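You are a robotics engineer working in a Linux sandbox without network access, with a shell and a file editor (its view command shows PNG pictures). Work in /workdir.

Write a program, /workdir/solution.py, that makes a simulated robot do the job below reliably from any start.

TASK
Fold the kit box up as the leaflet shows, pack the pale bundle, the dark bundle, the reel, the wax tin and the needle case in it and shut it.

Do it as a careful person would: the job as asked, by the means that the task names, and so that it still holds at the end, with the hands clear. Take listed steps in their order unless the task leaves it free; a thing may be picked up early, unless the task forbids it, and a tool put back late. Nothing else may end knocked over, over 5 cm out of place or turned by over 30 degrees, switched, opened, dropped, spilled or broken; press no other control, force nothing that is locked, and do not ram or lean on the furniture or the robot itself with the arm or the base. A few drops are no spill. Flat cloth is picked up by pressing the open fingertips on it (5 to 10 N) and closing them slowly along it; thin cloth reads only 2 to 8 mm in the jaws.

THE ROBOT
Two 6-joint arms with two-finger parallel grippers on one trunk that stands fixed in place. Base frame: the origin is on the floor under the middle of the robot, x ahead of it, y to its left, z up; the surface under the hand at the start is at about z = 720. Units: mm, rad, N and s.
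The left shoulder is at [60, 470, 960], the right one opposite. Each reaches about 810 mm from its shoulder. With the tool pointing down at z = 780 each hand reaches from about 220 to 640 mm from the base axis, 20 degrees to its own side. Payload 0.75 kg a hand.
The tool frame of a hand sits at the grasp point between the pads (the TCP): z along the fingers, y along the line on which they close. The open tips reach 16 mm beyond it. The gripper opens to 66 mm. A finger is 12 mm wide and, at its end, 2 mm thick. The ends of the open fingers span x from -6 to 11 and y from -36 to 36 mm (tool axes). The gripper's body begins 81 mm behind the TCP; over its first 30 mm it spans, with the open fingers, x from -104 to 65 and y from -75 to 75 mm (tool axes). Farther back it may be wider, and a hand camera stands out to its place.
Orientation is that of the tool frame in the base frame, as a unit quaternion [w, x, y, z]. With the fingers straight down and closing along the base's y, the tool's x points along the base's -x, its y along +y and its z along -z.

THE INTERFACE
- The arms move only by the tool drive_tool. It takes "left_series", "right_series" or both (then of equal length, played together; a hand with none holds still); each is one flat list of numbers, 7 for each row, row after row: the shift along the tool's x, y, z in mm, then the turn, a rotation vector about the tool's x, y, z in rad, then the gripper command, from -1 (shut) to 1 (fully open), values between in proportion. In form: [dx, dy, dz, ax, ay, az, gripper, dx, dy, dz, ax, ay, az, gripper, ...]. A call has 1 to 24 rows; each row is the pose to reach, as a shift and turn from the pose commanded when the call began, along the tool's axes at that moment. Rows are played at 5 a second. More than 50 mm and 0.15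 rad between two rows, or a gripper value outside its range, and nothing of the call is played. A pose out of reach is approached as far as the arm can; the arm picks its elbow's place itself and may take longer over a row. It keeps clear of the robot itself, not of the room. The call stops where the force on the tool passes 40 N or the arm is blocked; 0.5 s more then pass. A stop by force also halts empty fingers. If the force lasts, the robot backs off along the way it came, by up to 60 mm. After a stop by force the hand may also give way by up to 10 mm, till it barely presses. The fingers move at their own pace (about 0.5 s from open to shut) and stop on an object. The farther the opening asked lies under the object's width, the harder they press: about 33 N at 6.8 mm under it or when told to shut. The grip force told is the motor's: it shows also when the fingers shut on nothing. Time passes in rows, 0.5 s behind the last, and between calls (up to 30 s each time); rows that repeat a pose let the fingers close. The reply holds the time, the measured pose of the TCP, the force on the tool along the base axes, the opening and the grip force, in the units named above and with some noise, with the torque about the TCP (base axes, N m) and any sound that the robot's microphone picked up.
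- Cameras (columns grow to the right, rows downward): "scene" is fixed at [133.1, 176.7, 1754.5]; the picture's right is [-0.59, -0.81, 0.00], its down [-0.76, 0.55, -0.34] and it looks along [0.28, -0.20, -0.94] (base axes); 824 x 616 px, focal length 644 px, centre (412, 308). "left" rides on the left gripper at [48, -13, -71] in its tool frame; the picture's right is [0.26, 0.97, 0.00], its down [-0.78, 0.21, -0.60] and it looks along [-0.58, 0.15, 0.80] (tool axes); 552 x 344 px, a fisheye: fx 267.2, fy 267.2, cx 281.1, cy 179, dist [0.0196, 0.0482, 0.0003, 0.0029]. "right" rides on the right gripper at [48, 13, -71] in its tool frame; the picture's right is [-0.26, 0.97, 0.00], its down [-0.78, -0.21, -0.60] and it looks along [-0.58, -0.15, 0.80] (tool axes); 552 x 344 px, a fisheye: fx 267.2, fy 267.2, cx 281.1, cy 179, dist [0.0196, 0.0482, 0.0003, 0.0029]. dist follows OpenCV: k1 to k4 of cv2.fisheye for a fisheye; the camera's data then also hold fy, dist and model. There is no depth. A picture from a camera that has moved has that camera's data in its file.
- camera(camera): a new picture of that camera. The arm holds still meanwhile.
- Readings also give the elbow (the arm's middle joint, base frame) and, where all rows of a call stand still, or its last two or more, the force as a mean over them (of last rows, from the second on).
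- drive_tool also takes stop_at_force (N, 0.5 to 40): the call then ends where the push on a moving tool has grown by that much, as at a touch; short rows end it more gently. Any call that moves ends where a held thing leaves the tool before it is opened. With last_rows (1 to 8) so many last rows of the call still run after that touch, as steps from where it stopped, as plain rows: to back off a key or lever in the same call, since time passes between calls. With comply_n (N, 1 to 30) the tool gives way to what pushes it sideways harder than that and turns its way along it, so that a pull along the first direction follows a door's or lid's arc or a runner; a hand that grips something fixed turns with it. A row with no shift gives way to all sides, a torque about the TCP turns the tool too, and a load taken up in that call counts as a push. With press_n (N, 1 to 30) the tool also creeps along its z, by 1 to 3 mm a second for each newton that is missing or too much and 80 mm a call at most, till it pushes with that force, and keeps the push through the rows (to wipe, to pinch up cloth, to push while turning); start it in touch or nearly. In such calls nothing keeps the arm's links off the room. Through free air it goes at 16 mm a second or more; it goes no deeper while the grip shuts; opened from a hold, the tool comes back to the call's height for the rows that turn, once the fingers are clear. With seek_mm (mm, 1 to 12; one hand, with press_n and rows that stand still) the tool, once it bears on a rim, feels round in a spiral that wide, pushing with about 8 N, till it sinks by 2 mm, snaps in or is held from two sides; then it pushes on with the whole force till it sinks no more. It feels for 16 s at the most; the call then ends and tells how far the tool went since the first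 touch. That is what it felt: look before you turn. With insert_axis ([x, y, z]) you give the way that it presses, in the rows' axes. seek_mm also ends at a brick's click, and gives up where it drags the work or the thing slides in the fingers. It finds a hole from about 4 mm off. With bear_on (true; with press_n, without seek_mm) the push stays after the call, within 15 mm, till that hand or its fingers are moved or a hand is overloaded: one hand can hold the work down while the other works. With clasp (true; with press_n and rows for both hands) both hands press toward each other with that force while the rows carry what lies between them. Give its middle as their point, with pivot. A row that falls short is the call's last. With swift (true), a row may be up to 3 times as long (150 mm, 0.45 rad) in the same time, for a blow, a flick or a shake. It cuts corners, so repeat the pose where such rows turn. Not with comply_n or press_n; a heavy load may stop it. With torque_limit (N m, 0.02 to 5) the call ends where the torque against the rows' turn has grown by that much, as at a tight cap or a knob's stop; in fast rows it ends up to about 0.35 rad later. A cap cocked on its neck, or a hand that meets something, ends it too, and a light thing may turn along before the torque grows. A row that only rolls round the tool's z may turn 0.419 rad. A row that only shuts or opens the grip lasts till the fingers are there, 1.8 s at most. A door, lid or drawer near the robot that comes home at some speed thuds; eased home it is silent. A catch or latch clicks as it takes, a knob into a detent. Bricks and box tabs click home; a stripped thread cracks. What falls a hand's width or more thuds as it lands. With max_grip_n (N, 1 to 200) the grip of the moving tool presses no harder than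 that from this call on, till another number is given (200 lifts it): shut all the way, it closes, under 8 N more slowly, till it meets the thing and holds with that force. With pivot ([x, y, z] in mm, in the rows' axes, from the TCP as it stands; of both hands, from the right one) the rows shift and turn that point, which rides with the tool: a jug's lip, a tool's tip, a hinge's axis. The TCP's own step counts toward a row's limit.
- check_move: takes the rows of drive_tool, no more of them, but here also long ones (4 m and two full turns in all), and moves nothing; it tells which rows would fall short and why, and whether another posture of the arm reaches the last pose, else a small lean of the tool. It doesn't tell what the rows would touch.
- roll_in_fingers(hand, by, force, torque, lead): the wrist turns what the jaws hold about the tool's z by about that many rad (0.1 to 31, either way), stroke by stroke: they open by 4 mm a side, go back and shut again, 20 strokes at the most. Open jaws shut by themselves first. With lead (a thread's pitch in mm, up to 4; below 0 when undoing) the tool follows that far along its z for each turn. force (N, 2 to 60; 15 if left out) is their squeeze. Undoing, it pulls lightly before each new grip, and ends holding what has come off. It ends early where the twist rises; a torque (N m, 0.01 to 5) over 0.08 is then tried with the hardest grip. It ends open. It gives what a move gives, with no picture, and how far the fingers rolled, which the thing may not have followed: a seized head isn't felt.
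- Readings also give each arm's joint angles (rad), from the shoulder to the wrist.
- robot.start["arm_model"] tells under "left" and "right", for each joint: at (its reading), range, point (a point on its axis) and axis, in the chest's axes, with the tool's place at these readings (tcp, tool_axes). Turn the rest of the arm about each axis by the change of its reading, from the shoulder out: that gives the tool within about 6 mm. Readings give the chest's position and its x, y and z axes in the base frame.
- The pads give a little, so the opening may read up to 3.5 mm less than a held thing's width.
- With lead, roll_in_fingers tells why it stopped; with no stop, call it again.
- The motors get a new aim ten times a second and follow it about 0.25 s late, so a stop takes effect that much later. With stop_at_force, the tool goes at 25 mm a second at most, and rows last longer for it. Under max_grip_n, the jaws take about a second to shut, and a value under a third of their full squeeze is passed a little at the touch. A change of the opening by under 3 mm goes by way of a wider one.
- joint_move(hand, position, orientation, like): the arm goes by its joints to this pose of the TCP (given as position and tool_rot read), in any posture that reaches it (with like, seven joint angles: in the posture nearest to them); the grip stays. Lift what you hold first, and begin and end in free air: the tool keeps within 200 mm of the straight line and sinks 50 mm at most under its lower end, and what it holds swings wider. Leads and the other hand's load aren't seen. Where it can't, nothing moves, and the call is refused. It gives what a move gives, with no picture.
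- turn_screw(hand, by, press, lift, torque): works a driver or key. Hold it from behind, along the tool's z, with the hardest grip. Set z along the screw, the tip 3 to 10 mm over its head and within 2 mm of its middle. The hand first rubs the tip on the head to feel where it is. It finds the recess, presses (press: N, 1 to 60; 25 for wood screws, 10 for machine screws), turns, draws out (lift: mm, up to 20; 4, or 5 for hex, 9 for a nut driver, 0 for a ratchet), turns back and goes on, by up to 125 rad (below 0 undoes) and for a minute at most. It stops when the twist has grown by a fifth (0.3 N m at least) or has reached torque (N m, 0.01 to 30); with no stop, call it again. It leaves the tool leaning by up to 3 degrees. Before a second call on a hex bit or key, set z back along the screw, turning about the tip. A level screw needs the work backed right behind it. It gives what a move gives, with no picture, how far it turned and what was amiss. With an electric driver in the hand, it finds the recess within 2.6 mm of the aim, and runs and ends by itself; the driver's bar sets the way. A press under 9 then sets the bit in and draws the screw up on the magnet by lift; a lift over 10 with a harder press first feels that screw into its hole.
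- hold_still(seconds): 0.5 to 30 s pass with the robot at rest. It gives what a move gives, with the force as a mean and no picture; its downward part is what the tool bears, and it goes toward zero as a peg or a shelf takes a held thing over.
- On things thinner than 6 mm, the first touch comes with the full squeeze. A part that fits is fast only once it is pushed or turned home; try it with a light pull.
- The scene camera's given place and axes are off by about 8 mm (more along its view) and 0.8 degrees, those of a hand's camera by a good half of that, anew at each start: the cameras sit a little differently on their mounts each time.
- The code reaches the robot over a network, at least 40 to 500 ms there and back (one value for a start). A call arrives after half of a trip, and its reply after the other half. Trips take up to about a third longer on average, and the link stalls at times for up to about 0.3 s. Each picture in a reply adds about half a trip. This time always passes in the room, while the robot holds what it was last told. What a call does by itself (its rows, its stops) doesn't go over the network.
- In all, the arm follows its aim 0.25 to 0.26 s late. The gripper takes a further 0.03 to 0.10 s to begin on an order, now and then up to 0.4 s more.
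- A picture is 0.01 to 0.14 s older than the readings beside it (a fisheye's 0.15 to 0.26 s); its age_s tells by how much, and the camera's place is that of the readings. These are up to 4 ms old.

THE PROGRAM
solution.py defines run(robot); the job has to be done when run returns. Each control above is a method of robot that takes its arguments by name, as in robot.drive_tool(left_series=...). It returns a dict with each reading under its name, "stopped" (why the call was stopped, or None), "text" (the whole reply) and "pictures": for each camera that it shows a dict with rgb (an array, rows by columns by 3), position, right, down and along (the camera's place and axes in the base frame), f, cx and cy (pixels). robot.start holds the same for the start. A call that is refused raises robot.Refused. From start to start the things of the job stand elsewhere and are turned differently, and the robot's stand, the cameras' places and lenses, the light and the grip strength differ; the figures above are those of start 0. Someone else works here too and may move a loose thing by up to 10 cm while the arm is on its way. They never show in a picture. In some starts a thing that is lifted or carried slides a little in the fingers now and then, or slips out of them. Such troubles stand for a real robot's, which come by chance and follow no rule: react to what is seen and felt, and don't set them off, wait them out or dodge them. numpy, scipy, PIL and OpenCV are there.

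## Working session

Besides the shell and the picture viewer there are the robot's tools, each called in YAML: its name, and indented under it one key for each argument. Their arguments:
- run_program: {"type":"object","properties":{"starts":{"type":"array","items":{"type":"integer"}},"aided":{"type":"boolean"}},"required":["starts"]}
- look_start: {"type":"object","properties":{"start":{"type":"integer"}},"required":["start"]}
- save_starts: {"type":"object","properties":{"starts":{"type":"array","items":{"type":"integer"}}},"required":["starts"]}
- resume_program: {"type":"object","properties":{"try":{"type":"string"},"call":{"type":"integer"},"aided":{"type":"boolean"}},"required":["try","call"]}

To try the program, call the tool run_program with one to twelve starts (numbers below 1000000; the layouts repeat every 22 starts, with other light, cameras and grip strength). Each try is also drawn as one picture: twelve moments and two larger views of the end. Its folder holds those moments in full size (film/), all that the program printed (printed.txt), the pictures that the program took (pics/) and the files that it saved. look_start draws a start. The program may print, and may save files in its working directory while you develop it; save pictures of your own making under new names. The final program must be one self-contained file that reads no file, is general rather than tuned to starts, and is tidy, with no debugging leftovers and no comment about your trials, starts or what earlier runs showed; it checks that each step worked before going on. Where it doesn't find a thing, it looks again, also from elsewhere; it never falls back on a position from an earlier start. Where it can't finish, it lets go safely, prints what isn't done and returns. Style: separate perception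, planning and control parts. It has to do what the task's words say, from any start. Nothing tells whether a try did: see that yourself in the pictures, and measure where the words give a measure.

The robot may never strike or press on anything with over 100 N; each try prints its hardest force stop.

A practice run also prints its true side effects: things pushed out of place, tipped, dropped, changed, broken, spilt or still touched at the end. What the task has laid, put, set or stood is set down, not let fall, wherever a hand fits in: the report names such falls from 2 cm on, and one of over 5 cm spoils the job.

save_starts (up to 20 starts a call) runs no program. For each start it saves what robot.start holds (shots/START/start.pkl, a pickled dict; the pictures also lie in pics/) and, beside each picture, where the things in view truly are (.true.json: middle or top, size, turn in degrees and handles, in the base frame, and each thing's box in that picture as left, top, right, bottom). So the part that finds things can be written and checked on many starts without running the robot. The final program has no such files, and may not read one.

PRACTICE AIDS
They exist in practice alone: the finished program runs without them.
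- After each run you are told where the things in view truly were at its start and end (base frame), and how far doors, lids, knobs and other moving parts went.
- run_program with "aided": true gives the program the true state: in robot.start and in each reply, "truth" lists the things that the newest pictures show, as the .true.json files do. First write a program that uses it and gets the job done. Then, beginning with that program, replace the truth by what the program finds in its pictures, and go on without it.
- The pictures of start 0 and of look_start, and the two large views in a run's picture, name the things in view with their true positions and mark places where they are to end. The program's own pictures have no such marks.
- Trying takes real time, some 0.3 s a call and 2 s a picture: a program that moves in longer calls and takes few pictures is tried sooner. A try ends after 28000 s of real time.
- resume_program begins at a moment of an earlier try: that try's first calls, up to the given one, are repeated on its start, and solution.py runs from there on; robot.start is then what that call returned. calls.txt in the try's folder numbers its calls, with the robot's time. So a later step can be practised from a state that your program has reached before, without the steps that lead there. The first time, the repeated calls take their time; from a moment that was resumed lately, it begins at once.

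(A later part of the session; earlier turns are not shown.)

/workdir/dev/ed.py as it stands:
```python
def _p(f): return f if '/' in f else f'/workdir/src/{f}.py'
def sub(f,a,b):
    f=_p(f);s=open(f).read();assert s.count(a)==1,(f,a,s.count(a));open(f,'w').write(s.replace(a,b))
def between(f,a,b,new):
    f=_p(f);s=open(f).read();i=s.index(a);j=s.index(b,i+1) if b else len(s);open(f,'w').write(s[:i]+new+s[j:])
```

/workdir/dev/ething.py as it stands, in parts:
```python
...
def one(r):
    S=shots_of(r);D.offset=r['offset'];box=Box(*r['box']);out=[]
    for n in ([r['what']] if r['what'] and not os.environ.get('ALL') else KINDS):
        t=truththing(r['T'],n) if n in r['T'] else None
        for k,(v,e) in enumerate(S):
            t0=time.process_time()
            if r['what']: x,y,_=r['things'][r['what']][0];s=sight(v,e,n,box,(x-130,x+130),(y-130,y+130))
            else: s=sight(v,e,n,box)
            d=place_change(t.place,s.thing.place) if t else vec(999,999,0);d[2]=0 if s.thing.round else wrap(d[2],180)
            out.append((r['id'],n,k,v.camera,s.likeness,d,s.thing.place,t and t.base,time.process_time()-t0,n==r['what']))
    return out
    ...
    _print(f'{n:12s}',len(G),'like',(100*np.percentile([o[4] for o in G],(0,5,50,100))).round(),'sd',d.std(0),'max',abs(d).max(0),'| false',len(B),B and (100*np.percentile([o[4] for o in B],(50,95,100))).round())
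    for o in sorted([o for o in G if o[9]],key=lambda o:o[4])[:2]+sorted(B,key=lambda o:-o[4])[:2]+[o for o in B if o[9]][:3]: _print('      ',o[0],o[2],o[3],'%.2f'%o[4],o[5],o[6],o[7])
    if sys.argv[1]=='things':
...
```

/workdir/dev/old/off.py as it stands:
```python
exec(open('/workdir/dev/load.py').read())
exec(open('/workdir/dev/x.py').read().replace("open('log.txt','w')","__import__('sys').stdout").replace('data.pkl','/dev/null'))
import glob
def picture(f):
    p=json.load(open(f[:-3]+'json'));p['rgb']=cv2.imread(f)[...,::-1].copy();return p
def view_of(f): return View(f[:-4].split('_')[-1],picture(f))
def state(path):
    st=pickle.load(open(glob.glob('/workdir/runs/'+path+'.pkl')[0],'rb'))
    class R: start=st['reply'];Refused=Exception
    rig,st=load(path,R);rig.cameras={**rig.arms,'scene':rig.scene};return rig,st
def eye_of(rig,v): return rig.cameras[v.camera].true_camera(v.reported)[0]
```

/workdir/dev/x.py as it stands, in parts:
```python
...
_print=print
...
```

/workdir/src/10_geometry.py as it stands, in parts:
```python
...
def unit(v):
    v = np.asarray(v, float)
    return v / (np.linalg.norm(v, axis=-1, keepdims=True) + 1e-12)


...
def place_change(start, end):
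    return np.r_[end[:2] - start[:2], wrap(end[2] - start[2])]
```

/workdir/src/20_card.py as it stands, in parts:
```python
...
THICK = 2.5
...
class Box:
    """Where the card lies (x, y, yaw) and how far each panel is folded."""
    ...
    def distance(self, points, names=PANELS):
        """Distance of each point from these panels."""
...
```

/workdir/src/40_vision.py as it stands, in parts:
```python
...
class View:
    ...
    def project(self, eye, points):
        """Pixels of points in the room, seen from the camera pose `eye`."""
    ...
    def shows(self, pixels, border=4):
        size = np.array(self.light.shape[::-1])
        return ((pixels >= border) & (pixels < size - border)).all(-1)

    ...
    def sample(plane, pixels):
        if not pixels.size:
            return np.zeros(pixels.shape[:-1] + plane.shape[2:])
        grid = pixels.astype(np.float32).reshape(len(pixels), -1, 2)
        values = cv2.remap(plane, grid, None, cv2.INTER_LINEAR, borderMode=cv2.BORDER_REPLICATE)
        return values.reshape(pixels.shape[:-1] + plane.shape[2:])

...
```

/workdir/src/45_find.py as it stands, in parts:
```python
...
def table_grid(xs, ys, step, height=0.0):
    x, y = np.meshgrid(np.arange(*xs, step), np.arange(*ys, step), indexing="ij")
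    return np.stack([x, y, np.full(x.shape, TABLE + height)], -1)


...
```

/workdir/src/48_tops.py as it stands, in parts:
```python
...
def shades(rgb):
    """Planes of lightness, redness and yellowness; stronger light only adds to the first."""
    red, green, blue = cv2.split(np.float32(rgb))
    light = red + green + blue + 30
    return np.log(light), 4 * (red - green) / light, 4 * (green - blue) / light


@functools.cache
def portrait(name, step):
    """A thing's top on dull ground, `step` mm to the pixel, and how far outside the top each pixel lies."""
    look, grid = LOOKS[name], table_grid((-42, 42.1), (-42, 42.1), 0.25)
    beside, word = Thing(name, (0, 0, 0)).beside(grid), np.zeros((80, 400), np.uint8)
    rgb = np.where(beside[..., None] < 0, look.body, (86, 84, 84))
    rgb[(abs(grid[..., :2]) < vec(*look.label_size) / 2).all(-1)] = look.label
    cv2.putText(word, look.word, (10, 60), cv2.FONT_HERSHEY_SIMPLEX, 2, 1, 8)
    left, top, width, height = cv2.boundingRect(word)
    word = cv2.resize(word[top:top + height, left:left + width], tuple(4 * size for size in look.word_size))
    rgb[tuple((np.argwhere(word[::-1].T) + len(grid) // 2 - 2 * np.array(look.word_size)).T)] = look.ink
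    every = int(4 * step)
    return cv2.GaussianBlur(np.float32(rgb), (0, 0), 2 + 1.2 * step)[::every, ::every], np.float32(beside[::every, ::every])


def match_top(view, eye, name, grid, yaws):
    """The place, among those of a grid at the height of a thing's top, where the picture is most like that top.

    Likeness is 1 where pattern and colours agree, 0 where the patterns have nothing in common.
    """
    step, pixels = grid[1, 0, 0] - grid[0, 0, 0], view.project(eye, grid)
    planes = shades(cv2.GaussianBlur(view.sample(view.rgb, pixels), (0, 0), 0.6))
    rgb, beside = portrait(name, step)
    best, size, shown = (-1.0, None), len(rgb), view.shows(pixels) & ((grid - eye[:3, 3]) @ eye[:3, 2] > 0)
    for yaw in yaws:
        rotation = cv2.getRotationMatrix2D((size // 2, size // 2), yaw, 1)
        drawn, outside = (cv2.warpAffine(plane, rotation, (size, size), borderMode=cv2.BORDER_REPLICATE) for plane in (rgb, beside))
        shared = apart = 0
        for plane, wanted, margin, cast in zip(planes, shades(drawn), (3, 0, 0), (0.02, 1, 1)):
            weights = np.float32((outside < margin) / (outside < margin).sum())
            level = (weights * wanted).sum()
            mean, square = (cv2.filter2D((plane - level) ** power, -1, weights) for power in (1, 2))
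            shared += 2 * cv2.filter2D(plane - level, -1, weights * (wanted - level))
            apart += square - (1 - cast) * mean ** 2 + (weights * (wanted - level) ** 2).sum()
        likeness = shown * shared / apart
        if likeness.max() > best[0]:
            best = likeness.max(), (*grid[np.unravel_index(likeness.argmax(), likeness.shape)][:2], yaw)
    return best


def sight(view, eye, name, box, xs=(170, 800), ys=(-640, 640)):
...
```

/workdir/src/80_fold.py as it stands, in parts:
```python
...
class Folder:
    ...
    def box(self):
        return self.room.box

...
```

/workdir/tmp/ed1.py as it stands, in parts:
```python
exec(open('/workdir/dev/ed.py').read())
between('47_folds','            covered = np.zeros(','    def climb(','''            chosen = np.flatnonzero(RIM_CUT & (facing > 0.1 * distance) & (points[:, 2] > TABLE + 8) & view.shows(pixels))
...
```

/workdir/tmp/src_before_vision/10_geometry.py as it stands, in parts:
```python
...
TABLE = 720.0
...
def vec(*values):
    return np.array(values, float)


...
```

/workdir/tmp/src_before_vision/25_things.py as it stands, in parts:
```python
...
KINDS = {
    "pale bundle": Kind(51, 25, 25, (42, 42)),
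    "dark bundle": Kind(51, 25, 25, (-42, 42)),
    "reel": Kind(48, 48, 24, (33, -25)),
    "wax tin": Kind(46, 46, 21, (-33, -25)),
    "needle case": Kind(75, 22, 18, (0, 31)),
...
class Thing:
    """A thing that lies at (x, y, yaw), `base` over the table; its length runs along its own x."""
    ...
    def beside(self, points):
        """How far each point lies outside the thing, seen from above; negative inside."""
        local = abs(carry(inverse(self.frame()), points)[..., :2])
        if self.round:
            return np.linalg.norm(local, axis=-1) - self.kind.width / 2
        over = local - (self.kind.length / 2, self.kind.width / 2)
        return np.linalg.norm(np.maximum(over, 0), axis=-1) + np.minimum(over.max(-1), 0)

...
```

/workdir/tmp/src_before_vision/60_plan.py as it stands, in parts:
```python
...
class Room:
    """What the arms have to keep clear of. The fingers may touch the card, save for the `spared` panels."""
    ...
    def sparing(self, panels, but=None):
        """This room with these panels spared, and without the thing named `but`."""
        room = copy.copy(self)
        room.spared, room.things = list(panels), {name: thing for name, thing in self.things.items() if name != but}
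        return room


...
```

View /workdir/tmp/a.png

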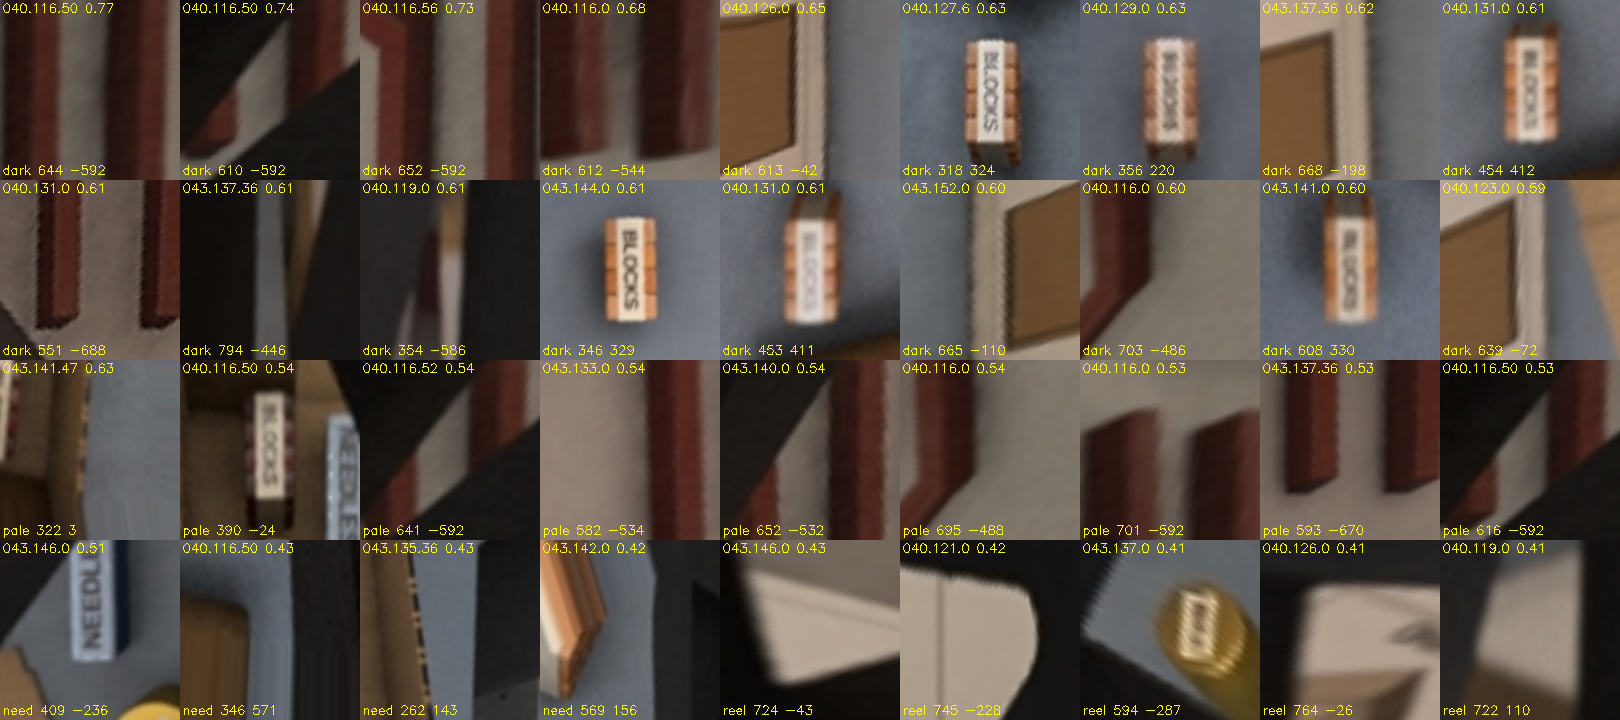

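```bash
cd /workdir; python3 - <<'E'
exec(open('/workdir/dev/ed.py').read())
between('48_tops','@functools.cache\ndef portrait',None,'''@functools.cache
def portrait(name, step):
    """A thing's top on dull ground, `step` mm to the pixel, and the masks of top with rim, of top, and of label."""
    look, grid = LOOKS[name], table_grid((-42, 42.1), (-42, 42.1), 0.25)
    off_top, off_label = Thing(name, (0, 0, 0)).beside(grid), (abs(grid[..., :2]) - vec(*look.label_size) / 2).max(-1)
    rgb, word = np.where(off_top[..., None] < 0, look.body, (86, 84, 84)), np.zeros((80, 400), np.uint8)
    rgb[off_label < 0] = look.label
    cv2.putText(word, look.word, (10, 60), cv2.FONT_HERSHEY_SIMPLEX, 2, 1, 8)
    left, top, width, height = cv2.boundingRect(word)
    word = cv2.resize(word[top:top + height, left:left + width], tuple(4 * size for size in look.word_size))
    rgb[tuple((np.argwhere(word[::-1].T) + len(grid) // 2 - 2 * np.array(look.word_size)).T)] = look.ink
    every, masks = int(4 * step), np.stack([off_top < 3, off_top < 0, off_label < -1.2], -1)
    return cv2.GaussianBlur(np.float32(rgb), (0, 0), 2 + 1.2 * step)[::every, ::every], np.float32(masks[::every, ::every])


def concord(plane, wanted, mask, cast):
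    """For each place of a pattern on a plane, what both share and all that they hold; `cast` weighs their levels' difference."""
    weights = mask / mask.sum()
    level = (weights * wanted).sum()
    mean, square = (cv2.filter2D((plane - level) ** power, -1, weights) for power in (1, 2))
    return np.array([2 * cv2.filter2D(plane - level, -1, weights * (wanted - level)),
                     square - (1 - cast) * mean ** 2 + (weights * (wanted - level) ** 2).sum()])


def match_top(view, eye, name, grid, free, yaws):
    """The free place of a grid, at the height of a thing's top, where the picture is most like that top.

    Likeness is 1 where pattern and colours agree; it falls to half where the label shows no ink.
    """
    planes = shades(cv2.GaussianBlur(view.sample(view.rgb, view.project(eye, grid)), (0, 0), 0.6))
    best, upright = (-1.0, None), portrait(name, grid[1, 0, 0] - grid[0, 0, 0])
    for yaw in yaws:
        rotation = cv2.getRotationMatrix2D((len(upright[0]) // 2,) * 2, yaw, 1)
        rgb, masks = (cv2.warpAffine(image, rotation, image.shape[:2], borderMode=cv2.BORDER_REPLICATE) for image in upright)
        wanted, (rimmed, top, label) = shades(rgb), cv2.split(masks)
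        whole = np.divide(*sum(map(concord, planes, wanted, (rimmed, top, top), (0.02, 1, 1))))
        ink = np.divide(*concord(planes[0], wanted[0], label, 0))
        likeness = free * whole * np.clip(0.6 + 2 * ink, 0.5, 1)
        if likeness.max() > best[0]:
            at = np.unravel_index(likeness.argmax(), likeness.shape); match_top.dbg = whole[at], ink[at]
            best = likeness.max(), (*grid[np.unravel_index(likeness.argmax(), likeness.shape)][:2], yaw)
    return best


def sight(view, eye, name, room, xs=(150, 810), ys=(-660, 660)):
    """The likest place for a thing that a picture shows within these bounds, and that no other thing takes."""
    height = KINDS[name].height
    grid = table_grid(xs, ys, 2.0, height)
    free = view.shows(view.project(eye, grid)) & (unit(grid - eye[:3, 3])[..., 2] < -0.5)
    for thing in room.sparing((), name).things.values():
        free &= thing.beside(grid) > 0
    if not free.any():
        return Sighting(0.0, None)
    part = tuple(slice(max(0, index.min() - 20), index.max() + 20) for index in np.nonzero(free))
    _, (x, y, yaw) = match_top(view, eye, name, grid[part], free[part], range(0, 180, 15))
    base = THICK * (room.box.distance(vec(x, y, TABLE)[None])[0] < 1)
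    grid = table_grid((x - 48, x + 48), (y - 48, y + 48), 0.75, base + height)
    free = np.linalg.norm(grid[..., :2] - (x, y), axis=2) < 10
    likeness, place = match_top(view, eye, name, grid, free, [yaw + flip + more for flip in (0, 180) for more in range(-10, 11, 2)])
    return Sighting(likeness, Thing(name, place, base))
''')
f='/workdir/dev/ething.py'
sub(f,"box=Box(*r['box']);","box=Room();box.box=Box(*r['box']);")
sub(f,"            d=place_change(t.place,s.thing","            if not s.thing: continue\n            d=place_change(t.place,s.thing")
sub(f,"n==r['what']))","n==r['what'],match_top.dbg))")
sub(f,"    for o in sorted([o for o in G if","    _print('      ink true',(100*np.percentile([o[10][1] for o in G],(0,5,20,50))).round(),'false',B and (100*np.percentile([o[10][1] for o in B],(50,80,95,100))).round())\n    for o in sorted([o for o in G if")
sub(f,"o[5],o[6],o[7])","o[5],o[6],o[7],vec(*o[10]))")
E
time timeout 560 python3 dev/ething.py things 3 | cut -c1-170
```

```text
pale bundle  30 like [58. 67. 79. 87.] sd [1.1 1.9 0.7] max [2.7 9.7 2. ] | false 47 [30. 45. 58.]
      ink true [19. 23. 39. 47.] false [12. 20. 47. 54.]
       043.141.47 3 right 0.58 [-91.6   8.8  -4.6] [370.  -20.2  84. ] 3.0 [0.6 0.5]
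       043.135.36 2 left 0.48 [-158.5   85.9   28.8] [508.  385.2 131. ] 0.0 [0.5 0.5]
    best [75 78 80 80 81 82 83 83 84 86 87] wrong []
dark bundle  31 like [44. 61. 72. 89.] sd [2.5 0.9 1.2] max [12.   3.   4.8] | false 46 [31. 59. 62.]
      ink true [18. 24. 39. 48.] false [ 8. 19. 48. 55.]
       040.131.0 1 left 0.62 [-219.6  186.8   -8. ] [454. 412.  75.] 0.0 [0.6 0.5]
       043.152.0 6 scene 0.62 [145.6  39.8 -30.3] [634.8 293.2  66. ] 0.0 [0.6 0.5]
    best [70 70 73 76 79 80 83 83 86 87 89] wrong []
reel         30 like [44. 60. 93. 97.] sd [1.7 1.  0. ] max [7.  2.9 0. ] | false 47 [26. 37. 40.]
      ink true [34. 49. 77. 82.] false [30. 44. 48. 51.]
       040.127.0 5 right 0.40 [222.3  -9.7   0. ] [ 695.2 -350.8   41. ] 0.0 [0.4 0.4]
       043.152.0 6 scene 0.38 [329.7 466.    0. ] [738.  90. 289.] 0.0 [0.4 0.3]
    best [91 92 93 93 93 93 93 94 94 95 97] wrong []
wax tin      37 like [45. 52. 72. 83.] sd [1.2 0.8 0. ] max [3.2 2.9 0. ] | false 40 [16. 25. 35.]
      ink true [49. 66. 78. 85.] false [22. 44. 56. 60.]
       043.141.47 4 right 0.35 [81.7 41.3  0. ] [464.  -34.2 268. ] 3.0 [0.4 0.6]
       040.116.50 4 right 0.34 [92.2 53.4  0. ] [475.2 -37.5  94. ] 3.0 [0.3 0.6]
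    best [66 71 72 72 74 77 78 79 80 82 83] wrong []
needle case  29 like [62. 65. 78. 86.] sd [0.9 0.9 0.8] max [2.3 3.9 1.3] | false 48 [17. 30. 51.]
      ink true [44. 45. 54. 64.] false [ 4.  8. 16. 27.]
       043.146.0 3 right 0.51 [-17.3  11.8  -1.3] [ 409.5 -236.   148. ] 0.0 [0.5 0.3]
       040.123.0 4 right 0.34 [43.9 -1.  -6.4] [ 391.5 -297.   175. ] 0.0 [0.4 0.2]
    best [69 76 78 79 80 80 82 84 84 84 86] wrong []
cpu 1.8937918773298708
real	6m43.886s
user	12m7.116s
sys	0m3.986s
```

```bash
cd /workdir; cat src/65_strokes.py; cat dev/dry.py
```

```text
# ======================================================================================
# Planning: the hands' poses and strokes on the card
# ======================================================================================

TIP_HALF, PAD_SLOPE = 4.75, 5.0
Style = namedtuple("Style", "lean flip")
STYLES = [Style(lean, flip) for lean in range(-40, 41, 5) for flip in SIGNS]


def finger_pose(style, direction, closing, point, offset=0.0):
    """Tool pose with the fingers along `direction`, but leaning about `closing` and turned round as the style says.

    The fingertips' foremost corners lie on a line through `point`, which is `offset` from their middle along `closing`.
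    """
    fingers = turn(closing, style.lean) @ direction
    corner = TIP_HALF * np.sign(style.lean) * np.cross(fingers, closing)
    return aim(fingers, style.flip * closing, point - offset * closing - corner)


def stroke_body(arm, steps):
    return np.concatenate([arm.body(arm.joints_for(step.tool), step.opening or 0.0) for step in steps])


def softest(*rooms):
    """A little less than the least of these, the more so the nearer the others are to it."""
    return -6 * np.logaddexp.reduce(-np.array(rooms) / 6)


def comfort(arm, steps, room, others=None):
    """How well a stroke suits an arm: about the least room (mm) that its joints and its body have left."""
    steps = [steps[0]._replace(tool=raised(steps[0].tool, 60))] + steps[:-1:1 + len(steps) // 4] + steps[-1:]
    postures = np.array([arm.joints_for(step.tool) for step in steps])
    joints = 150 * min(arm.margin(q) for q in postures) - 100 * (abs(np.diff(postures, axis=0)).max() > 2)
    if joints < -20:
        return joints - 100
    bodies = np.array([arm.body(q, step.opening or 0.0) for q, step in zip(postures, steps)])
    rooms = [joints, room.clearance(bodies[:, FINGER_BALLS:].reshape(-1, 4)).min() + 10]
    rooms.append(2 * room.finger_clearance(bodies[:, :FINGER_BALLS].reshape(-1, 4)).min())
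    if others is not None:
        rooms.append(gap_between(bodies.reshape(-1, 4), others).min() - 30)
    return -10 * np.log(np.exp(-np.array(rooms + [60]) / 10).sum()) - abs(postures[:, 5]).max()


def easiest(arm, room, plan, styles=STYLES, others=None):
    """The style in which the stroke `plan(style)` suits the arm best."""
    return max(styles, key=lambda style: comfort(arm, plan(style), room, others))


def easiest_step(arm, room, steps, others=None):
    return easiest(arm, room, lambda step: [step], steps, others)


def plan_team(arm, holder, room, plan, holds, styles=STYLES):
    """The style of the stroke `plan(style)` and the other arm's hold that suit both arms and keep them farthest apart."""
    def ranked(limb, options, steps_of):
        return sorted(((comfort(limb, steps_of(option), room), option) for option in options), key=lambda entry: -entry[0])

    strokes = [(ease, style, stroke_body(arm, plan(style) + [Step(raised(plan(style)[-1].tool, 60), opening=plan(style)[-1].opening)]))
               for ease, style in ranked(arm, styles, plan)[:14]]
    best = (-np.inf, None, None)
    for hold_ease, hold in ranked(holder, holds, lambda step: [step]):
        if hold_ease <= best[0]:
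            break
        body = stroke_body(holder, [hold._replace(opening=0.0)])
        for ease, style, swept in strokes:
            if ease > best[0]:
                score = softest(ease, hold_ease, gap_between(swept, body).min() - 30)
                best = max(best, (score, style, hold), key=lambda entry: entry[0])
    return best[1:]


def pressing_poses(arm, point):
    """Poses in which the shut fingers stand on a point."""
    ahead, poses = np.degrees(np.arctan2(*(point - arm.shoulder)[1::-1])), []
    for heading, lean, twist in itertools.product(range(-60, 41, 20), (12, 22, 30, 37, 44), range(-150, 151, 30)):
        axes = turn(EZ, ahead + arm.side * heading) @ turn(EY, -lean) @ turn(EZ, twist)
        tool = aim(-axes[:, 2], axes[:, 1], point)
        poses.append(raised(tool, TIP_HALF * abs(tool[2, 0]) + 2 * abs(tool[2, 1])))
    return [Step(tool, opening=0.0) for tool in poses]


CLAMPED = 88.0


def clamping_poses(wall, foot):
    """Poses in which the jaws take the upper part of a wall between them."""
    tip = foot + 28 * wall.ray(CLAMPED)
    return [Step(finger_pose(style, -wall.ray(CLAMPED), wall.ray(CLAMPED - 90), tip), opening=40.0) for style in STYLES]


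FORK_TILT, LIFT, LIFTED = 6.0, 42.0, 10.0
Catch = namedtuple("Catch", "preload sideways")
CATCHES = [Catch(12, 0), Catch(15, 0), Catch(15, 2), Catch(15, -2), Catch(13, 3.5), Catch(13, -3.5)]


def fork_step(style, crease, point, push=NO_PUSH, opening=OPEN, pace=7):
    """The open hand, tilted outward a little, with the tip of its outer pad on `point`."""
    tool = finger_pose(style, -crease.ray(90 - FORK_TILT), crease.ray(-FORK_TILT), point, opening / 2)
    return Step(tool, push, opening, pace)


def hook_step(style, crease, edge, gap, height, push=NO_PUSH):
    """The outer pad stands `gap` outside a panel's edge, its tip `height` over the table."""
    return fork_step(style, crease, vec(*edge[:2], TABLE + height) + gap * crease.out, push, pace=4)


def lift_steps(style, crease, catch):
    """The outer pad carries a panel's edge up by friction; a push along the edge offsets the arm's own."""
    return [fork_step(style, crease, crease.at(angle, crease.reach) - THICK / 2 * crease.ray(angle + 90),
                      crease.moment(angle) / crease.reach * crease.ray(angle + 90) + catch.sideways * crease.along
                      - catch.preload * (1 - angle / 100) * crease.ray(angle)) for angle in np.linspace(0, LIFT, 5)[1:]]


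def sweep_step(style, crease, angle):
    """The outer pad holds the panel at this angle: first by its edge, later by its face."""
    overlap = crease.reach * np.interp(angle, (20, 70, 120, 150), (0.22, 0.29, 0.29, 0.22))
    pad, face = 90 - FORK_TILT - PAD_SLOPE, crease.ray(angle + 90)
    point = crease.at(angle, crease.reach) - overlap * crease.ray(max(angle, pad)) - THICK / 2 * face
    point[2] = max(point[2], TABLE + 2)
    lever = crease.reach - (overlap if angle > pad else 0)
    push = crease.moment(angle) / lever * face - np.interp(angle, (40, 80), (4, 2)) * crease.ray(angle)
    return fork_step(style, crease, point, push, np.interp(angle, (45, 115), (OPEN, 26)))


def ear_steps(style, box, name, overfold):
    """The inner finger takes an ear round its crease; then the jaws squeeze it against the side wall."""
    crease, radius = Crease(box, name), 36.0
    inward, side = unit(crease.up * (1, 1, 0)), Crease(box, PANELS[name].parent)
    hinge = crease.origin + side.ray(side.rest) * 2

    def step(along, inside, push=NO_PUSH, opening=None):
        opening = np.clip(inside + 24, 8, OPEN) if opening is None else opening
        point = hinge + along * crease.out + inside * inward
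        return Step(finger_pose(style, -EZ, inward, point, opening / 2), push, opening, 8)

    def round_to(angle, force):
        way = cosd(angle) * inward - sind(angle) * crease.out
        return step(radius * cosd(angle), radius * sind(angle), force * way)

    first = crease.rest - 38
    circle = [round_to(angle, crease.moment(angle + 10) / radius) for angle in np.linspace(first, 135, 9)]
    gap = 45 * np.tan(np.radians(180 - overfold)) + 1.5
    squeeze = [step(-radius, gap + 8, opening=gap + 16), step(-radius, gap, opening=gap), step(-radius, gap, opening=gap)]
    return circle, squeeze, squeeze[:1] * 3 + [round_to(angle, 0) for angle in (135, 110, 85, 60)]


def front_lift_steps(style, box, catch):
    """The outer pad carries the front's free edge up by friction."""
    crease, rows = Crease(box, "front"), ((4, 3, 1), (9, 6, 3), (15, 10, 5), (23, 14, 7), (38, 19, 9))
    return [fork_step(style, crease, edge, preload * unit(crease.origin - edge) + 1.5 * EZ + catch.sideways * crease.along)
            for edge, preload in zip((box.edge(FRONT, folds) for folds in rows), (11, 10, 8, 6, 4))]


def front_rise_steps(style, box):
    """The outer pad pushes the front along till its wall stands."""
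    crease, rows = Crease(box, "front"), ((22, 12, 5), (40, 17, 7), (58, 20, 8), (74, 24, 9), (86, 30, 11))
    return [fork_step(style, crease, box.edge(FRONT, folds) - 16 * crease.ray(max(sum(folds), 79)),
                      -2 * crease.out, OPEN if folds[0] < 50 else 30.0, 14)
            for folds in rows if folds[0] > crease.rest + 5]


def flap_steps(style, box):
    """The jaws take the flap, which leans outward, and lift the lid by it."""
    def step(back, lid, direction, radius=20, opening=0.0):
        flap, angle = Crease(box.folded({"back": back, "lid": lid}), "flap"), direction - back - lid
        tool = finger_pose(style, -flap.ray(angle), flap.ray(angle - 90), flap.at(angle, radius))
        return Step(tool, min(0.03 * back, 1) * EZ, opening, 12)

    first = box.folds["back"], box.folds["lid"], max(sum(box.folds[name] for name in ("back", "lid", "flap")), 58)
    table = ((5, 2, 74), (12, 8, 85), (22, 12, 95), (34, 14, 103), (46, 15, 108), (55, 15, 110), (63, 15, 111))
    return [step(*first, 55, 34.0), step(*first, 20, 34.0), step(*first)] + [step(*row) for row in table if row[0] > first[0]]


ROLL_PIVOT = vec(1.8 - WALL_Y, WALL + THICK / 2)


def round_ridge(radius, angle):
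    """Place (y, z) at this distance from the top of the upright front wall, `angle` from upright toward the inside."""
    return ROLL_PIVOT + radius * vec(sind(angle), cosd(angle))


def roll_step(style, box, place, tilt, push, sink):
    """The open hand with its inner fingertip at a place (y, z) in the box."""
    axes, inward = turn(box.way(1, 0), tilt), box.way(0, 1)
    tool = finger_pose(style, -axes @ EZ, axes @ inward, box.point(0, *place), OPEN / 2)
    return Step(tool, push * inward - sink * EZ, OPEN, 7)


def roll_up_steps(style, box):
    """The inner finger stands the front wall up and leans the inner wall over; sliding toward the ridge spares the ears."""
    start = box.local(box.edge(FRONT, back=14))[1:] - (20, 0)
    rows = ((47, -35, 1, 0), (45, 8, 1, 0), (42, 43, 0, 1), (39.5, 66, 0, 2))
    return [roll_step(style, box, start, 18, 0, 0)] + [
        roll_step(style, box, round_ridge(radius, angle), 18, push, sink) for radius, angle, push, sink in rows]


def roll_down_steps(style, box, radius):
    """The finger takes the inner wall past the ears and goes down along it to its edge."""
    rows = ((round_ridge(radius - 3, 83), 18, 0, 3), (round_ridge(radius - 4.5, 100), 16, 0, 4),
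            (round_ridge(radius - 4.5, 124), 10, -1, 4), ((-61, 22), 2, -2, 4), ((-61, 10), -4, -2, 3),
            ((-61, THICK), -4, -2, 4))
    return [roll_step(style, box, *row) for row in rows]


def roll_home_steps(style, box):
    """The finger pushes the inner wall's edge along the floor till the tabs drop into their slots."""
    rows = ((-63, 3.5, 6), (-70, 4, 11), (-76, 4.5, 12), (-79.4, 4.5, 12), (-79.4, 4.5, 6))
    return [roll_step(style, box, (y, z), -4, -push, 0) for y, z, push in rows]


def ridge_poses(box, outward=0):
    """Poses in which the shut fingertips stand across the ridge."""
    point = box.point(0, 3.5 - WALL_Y, WALL + THICK)
    return [Step(aim(box.way(sind(lean), sind(outward), -cosd(lean) * cosd(outward)), box.way(flip, 0), point), opening=0.0)
            for lean in range(-30, 31, 10) for flip in SIGNS]


RAISING = ((20, 4), (32, 8), (46, 10), (62, 12), (76, 14), (88, 18), (90, 30), (90, 43), (90, 53))


def lid_step(style, box, folds, force=1.5, reach=None):
    """The shut fingers hold the lid at these folds, `reach` from its edge: from underneath at first, later by its face."""
    (heading, twist), angle = style, sum(folds)
    lean = np.interp(angle, (20, 90, 180), (46, 40, 33))
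    axes = turn(EZ, box.place[2] + heading - 90) @ turn(EY, -lean) @ turn(EZ, twist)
    contact, face = max(angle, 115 - lean), box.way(0, -sind(angle), cosd(angle))
    point = box.edge(BACK, folds) - (reach or np.interp(angle, (70, 135), (28, 80))) * box.way(0, cosd(contact), sind(contact))
    tool = aim(-axes[:, 2], axes[:, 1], point)
    return Step(shifted(tool, -TIP_HALF * abs(tool[:3, 0] @ face) * face), force * face, 0.0, 12)


def raising_steps(style, box):
    """The back wall has to stand before the lid tips, or the wings meet the back ears; a tipped lid is pushed at its hinge."""
    back, lid = box.folds["back"], box.folds["lid"]
    if lid > 25 and back > 35:
        return ([lid_step(style, box, (angle, lid), 3.5, LID - 8) for angle in np.linspace(back - 8, 90, 5)]
                + [lid_step(style, box, (90, max(lid + 4, 53)), 3, reach) for reach in (130, 105, 80)])
    return [lid_step(style, box, folds) for folds in [(back - 5, lid)] + [row for row in RAISING if sum(row) > back + lid + 4]]


def tucking_poses(box):
    """Poses on the ridge's inner edge in which the fingers' side slopes steeply into the box."""
    poses = []
    for side, outward in ((1, 22), (-1, 31)):
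        poses += [step._replace(tool=shifted(step.tool, box.way(0, 3.8, TIP_HALF * sind(outward))))
                  for step in ridge_poses(box, outward) if side * step.tool[:3, 0] @ box.way(0, 1) > 0]
    return poses


SHUTTING_STYLES = list(itertools.product((-30, -15, 0, 15, 30), range(-180, 180, 45)))
# dry run: python3 dev/dry.py LAYOUT... ; follows the aims exactly and reports margins
exec(open('/workdir/dev/off.py').read())
V='-v' in sys.argv;W={};rows=[0,0]
def play(self,aims,**o):
    n=max(map(len,aims.values()));rows[0]+=n;rows[1]+=1;c=callers()
    for k in range(n):
        for h,s in aims.items(): d=self.drives[h];d.command=d.advance(s[min(k,len(s)-1)])
        if k%2 and k<n-1: continue
        for h in aims:
            b=self.body(h);a=self.arms[h];q=self.drives[h].aim.joints;m=np.minimum(q-a.LOW,a.HIGH-q)
            for key,v in (('m'+h[0],(round(float(m.min()),2),int(m.argmin()))),('hands',round(gap_between(b,self.body(other(h))).min())),('room'+h[0],round(self.room.clearance(b[36:]).min()))):
                W[key]=min(W.get(key,v),v)
            if '-w' in sys.argv and (g:=self.room.clearance(b[36:])).min()<5: _print('   low',h,c[:3],36+g.argmin(),g.min().round(),self.room.box.local(b[36+g.argmin(),:3]))
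            if 'travel' in c and self.room.box: v=round(self.room.sparing(PANELS).finger_clearance(b[:36]).min());W['trav']=min(W.get('trav',v),v)
Rig.play=play;Rig.joints=lambda s,h:s.drives[h].aim.joints;Rig.anchor=lambda s,h:None
Packer._check_grip=lambda *a:None
def shoot(s,c): return (c,None)
Eyes.shoot=shoot;save=lambda j:None
def calibrate(s):
    s.room.box=truthbox(T);s.room.leaflet=find_leaflet(leaflet_foot(scene,scene.reported))
    if '-c' in sys.argv:
      for h,arm in s.rig.arms.items():
        s.shoot_from(h,survey_posture(arm,s.room,h==front_hand(s.room.box)))
        for q in calibration_postures(arm,s.room,s.rig.joints(h),s.random): s.rig.travel(h,q)
        s.rig.retire(h)
Eyes.calibrate=calibrate
def see_card(s,shots,p):
    if len(shots)==1: s.room.box.folds[p[0]]=16
    elif p[0][0]=='side': s.room.box.folds.update(dict.fromkeys(p[1:],-25))
    elif p[0]=='front' and s.room.box.latched(): s.rig.clicks+=1
Eyes.see_card=see_card
Eyes.see_things=lambda s,sh:s.room.things.update({n:truththing(T,n) for n in KINDS if n not in s.room.things})
Eyes.see_thing=lambda *a:True
_bare=Eyes.is_bare
def is_bare(s,P):
    s.overviews=[(scene,scene.reported)];l,t,sh=colours_at(scene,scene.reported,P)
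    return _bare(s,P)|(l<.8*mat_colour(scene,scene.reported)[0])&(abs(P[...,1]+390)>10)&(P[...,1]>-390)
Eyes.is_bare=is_bare
def attempt(s,name,act,*a):
    t0=time.time();r=_attempt(s,name,act,*a)
    bad=min(W.get('ml',(1,))[0],W.get('mr',(1,))[0])<0 or W.get('hands',99)<42 or min(W.get('rooml',99),W.get('roomr',99))<0 or W.get('trav',99)<8
    if V or bad: _print(f'{name:26s}',W,'t=%d'%(rows[0]*.2+rows[1]*.75),'cpu %.0f'%(time.time()-t0),'BAD'*bad)
    W.clear();return r
Job.attempt=attempt
if not V: Folder.team_up=_team
if '-f' in sys.argv:
    Eyes.survey=lambda s,p:setattr(s.rig,'clicks',2)
    for n,f in dict(fold_side=lambda s,n:{n:88},fold_wing=lambda s,n:{n:88},fold_ear=lambda s,n:{n:88},raise_front=lambda s:{'front':45},roll_over=lambda s:dict.fromkeys(FRONT,89),fold_flap=lambda s:{'flap':53},lift_lid=lambda s:{'back':19},shut_lid=lambda s:dict(back=90,lid=90,flap=88)).items():
        setattr(Folder,n,lambda s,*a,f=f:s.box.folds.update(f(s,*a)))
for s in [int(a) for a in sys.argv[1:] if a[0]!='-']:
    class R: count=0;Refused=Exception;hold_still=lambda **k:None
    R.start=pickle.load(open(f'/workdir/shots/{s}/start.pkl','rb'));T=truth_of(s);scene=View('scene',R.start['pictures']['scene'])
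    job=Job(R);rows[:]=0,0;_print('--- layout',s)
    for d in job.rig.drives.values(): d.command=d.advance(d.aim);d.known=True
    go(job);_print('t=%d'%(rows[0]*.2+rows[1]*.75))
```

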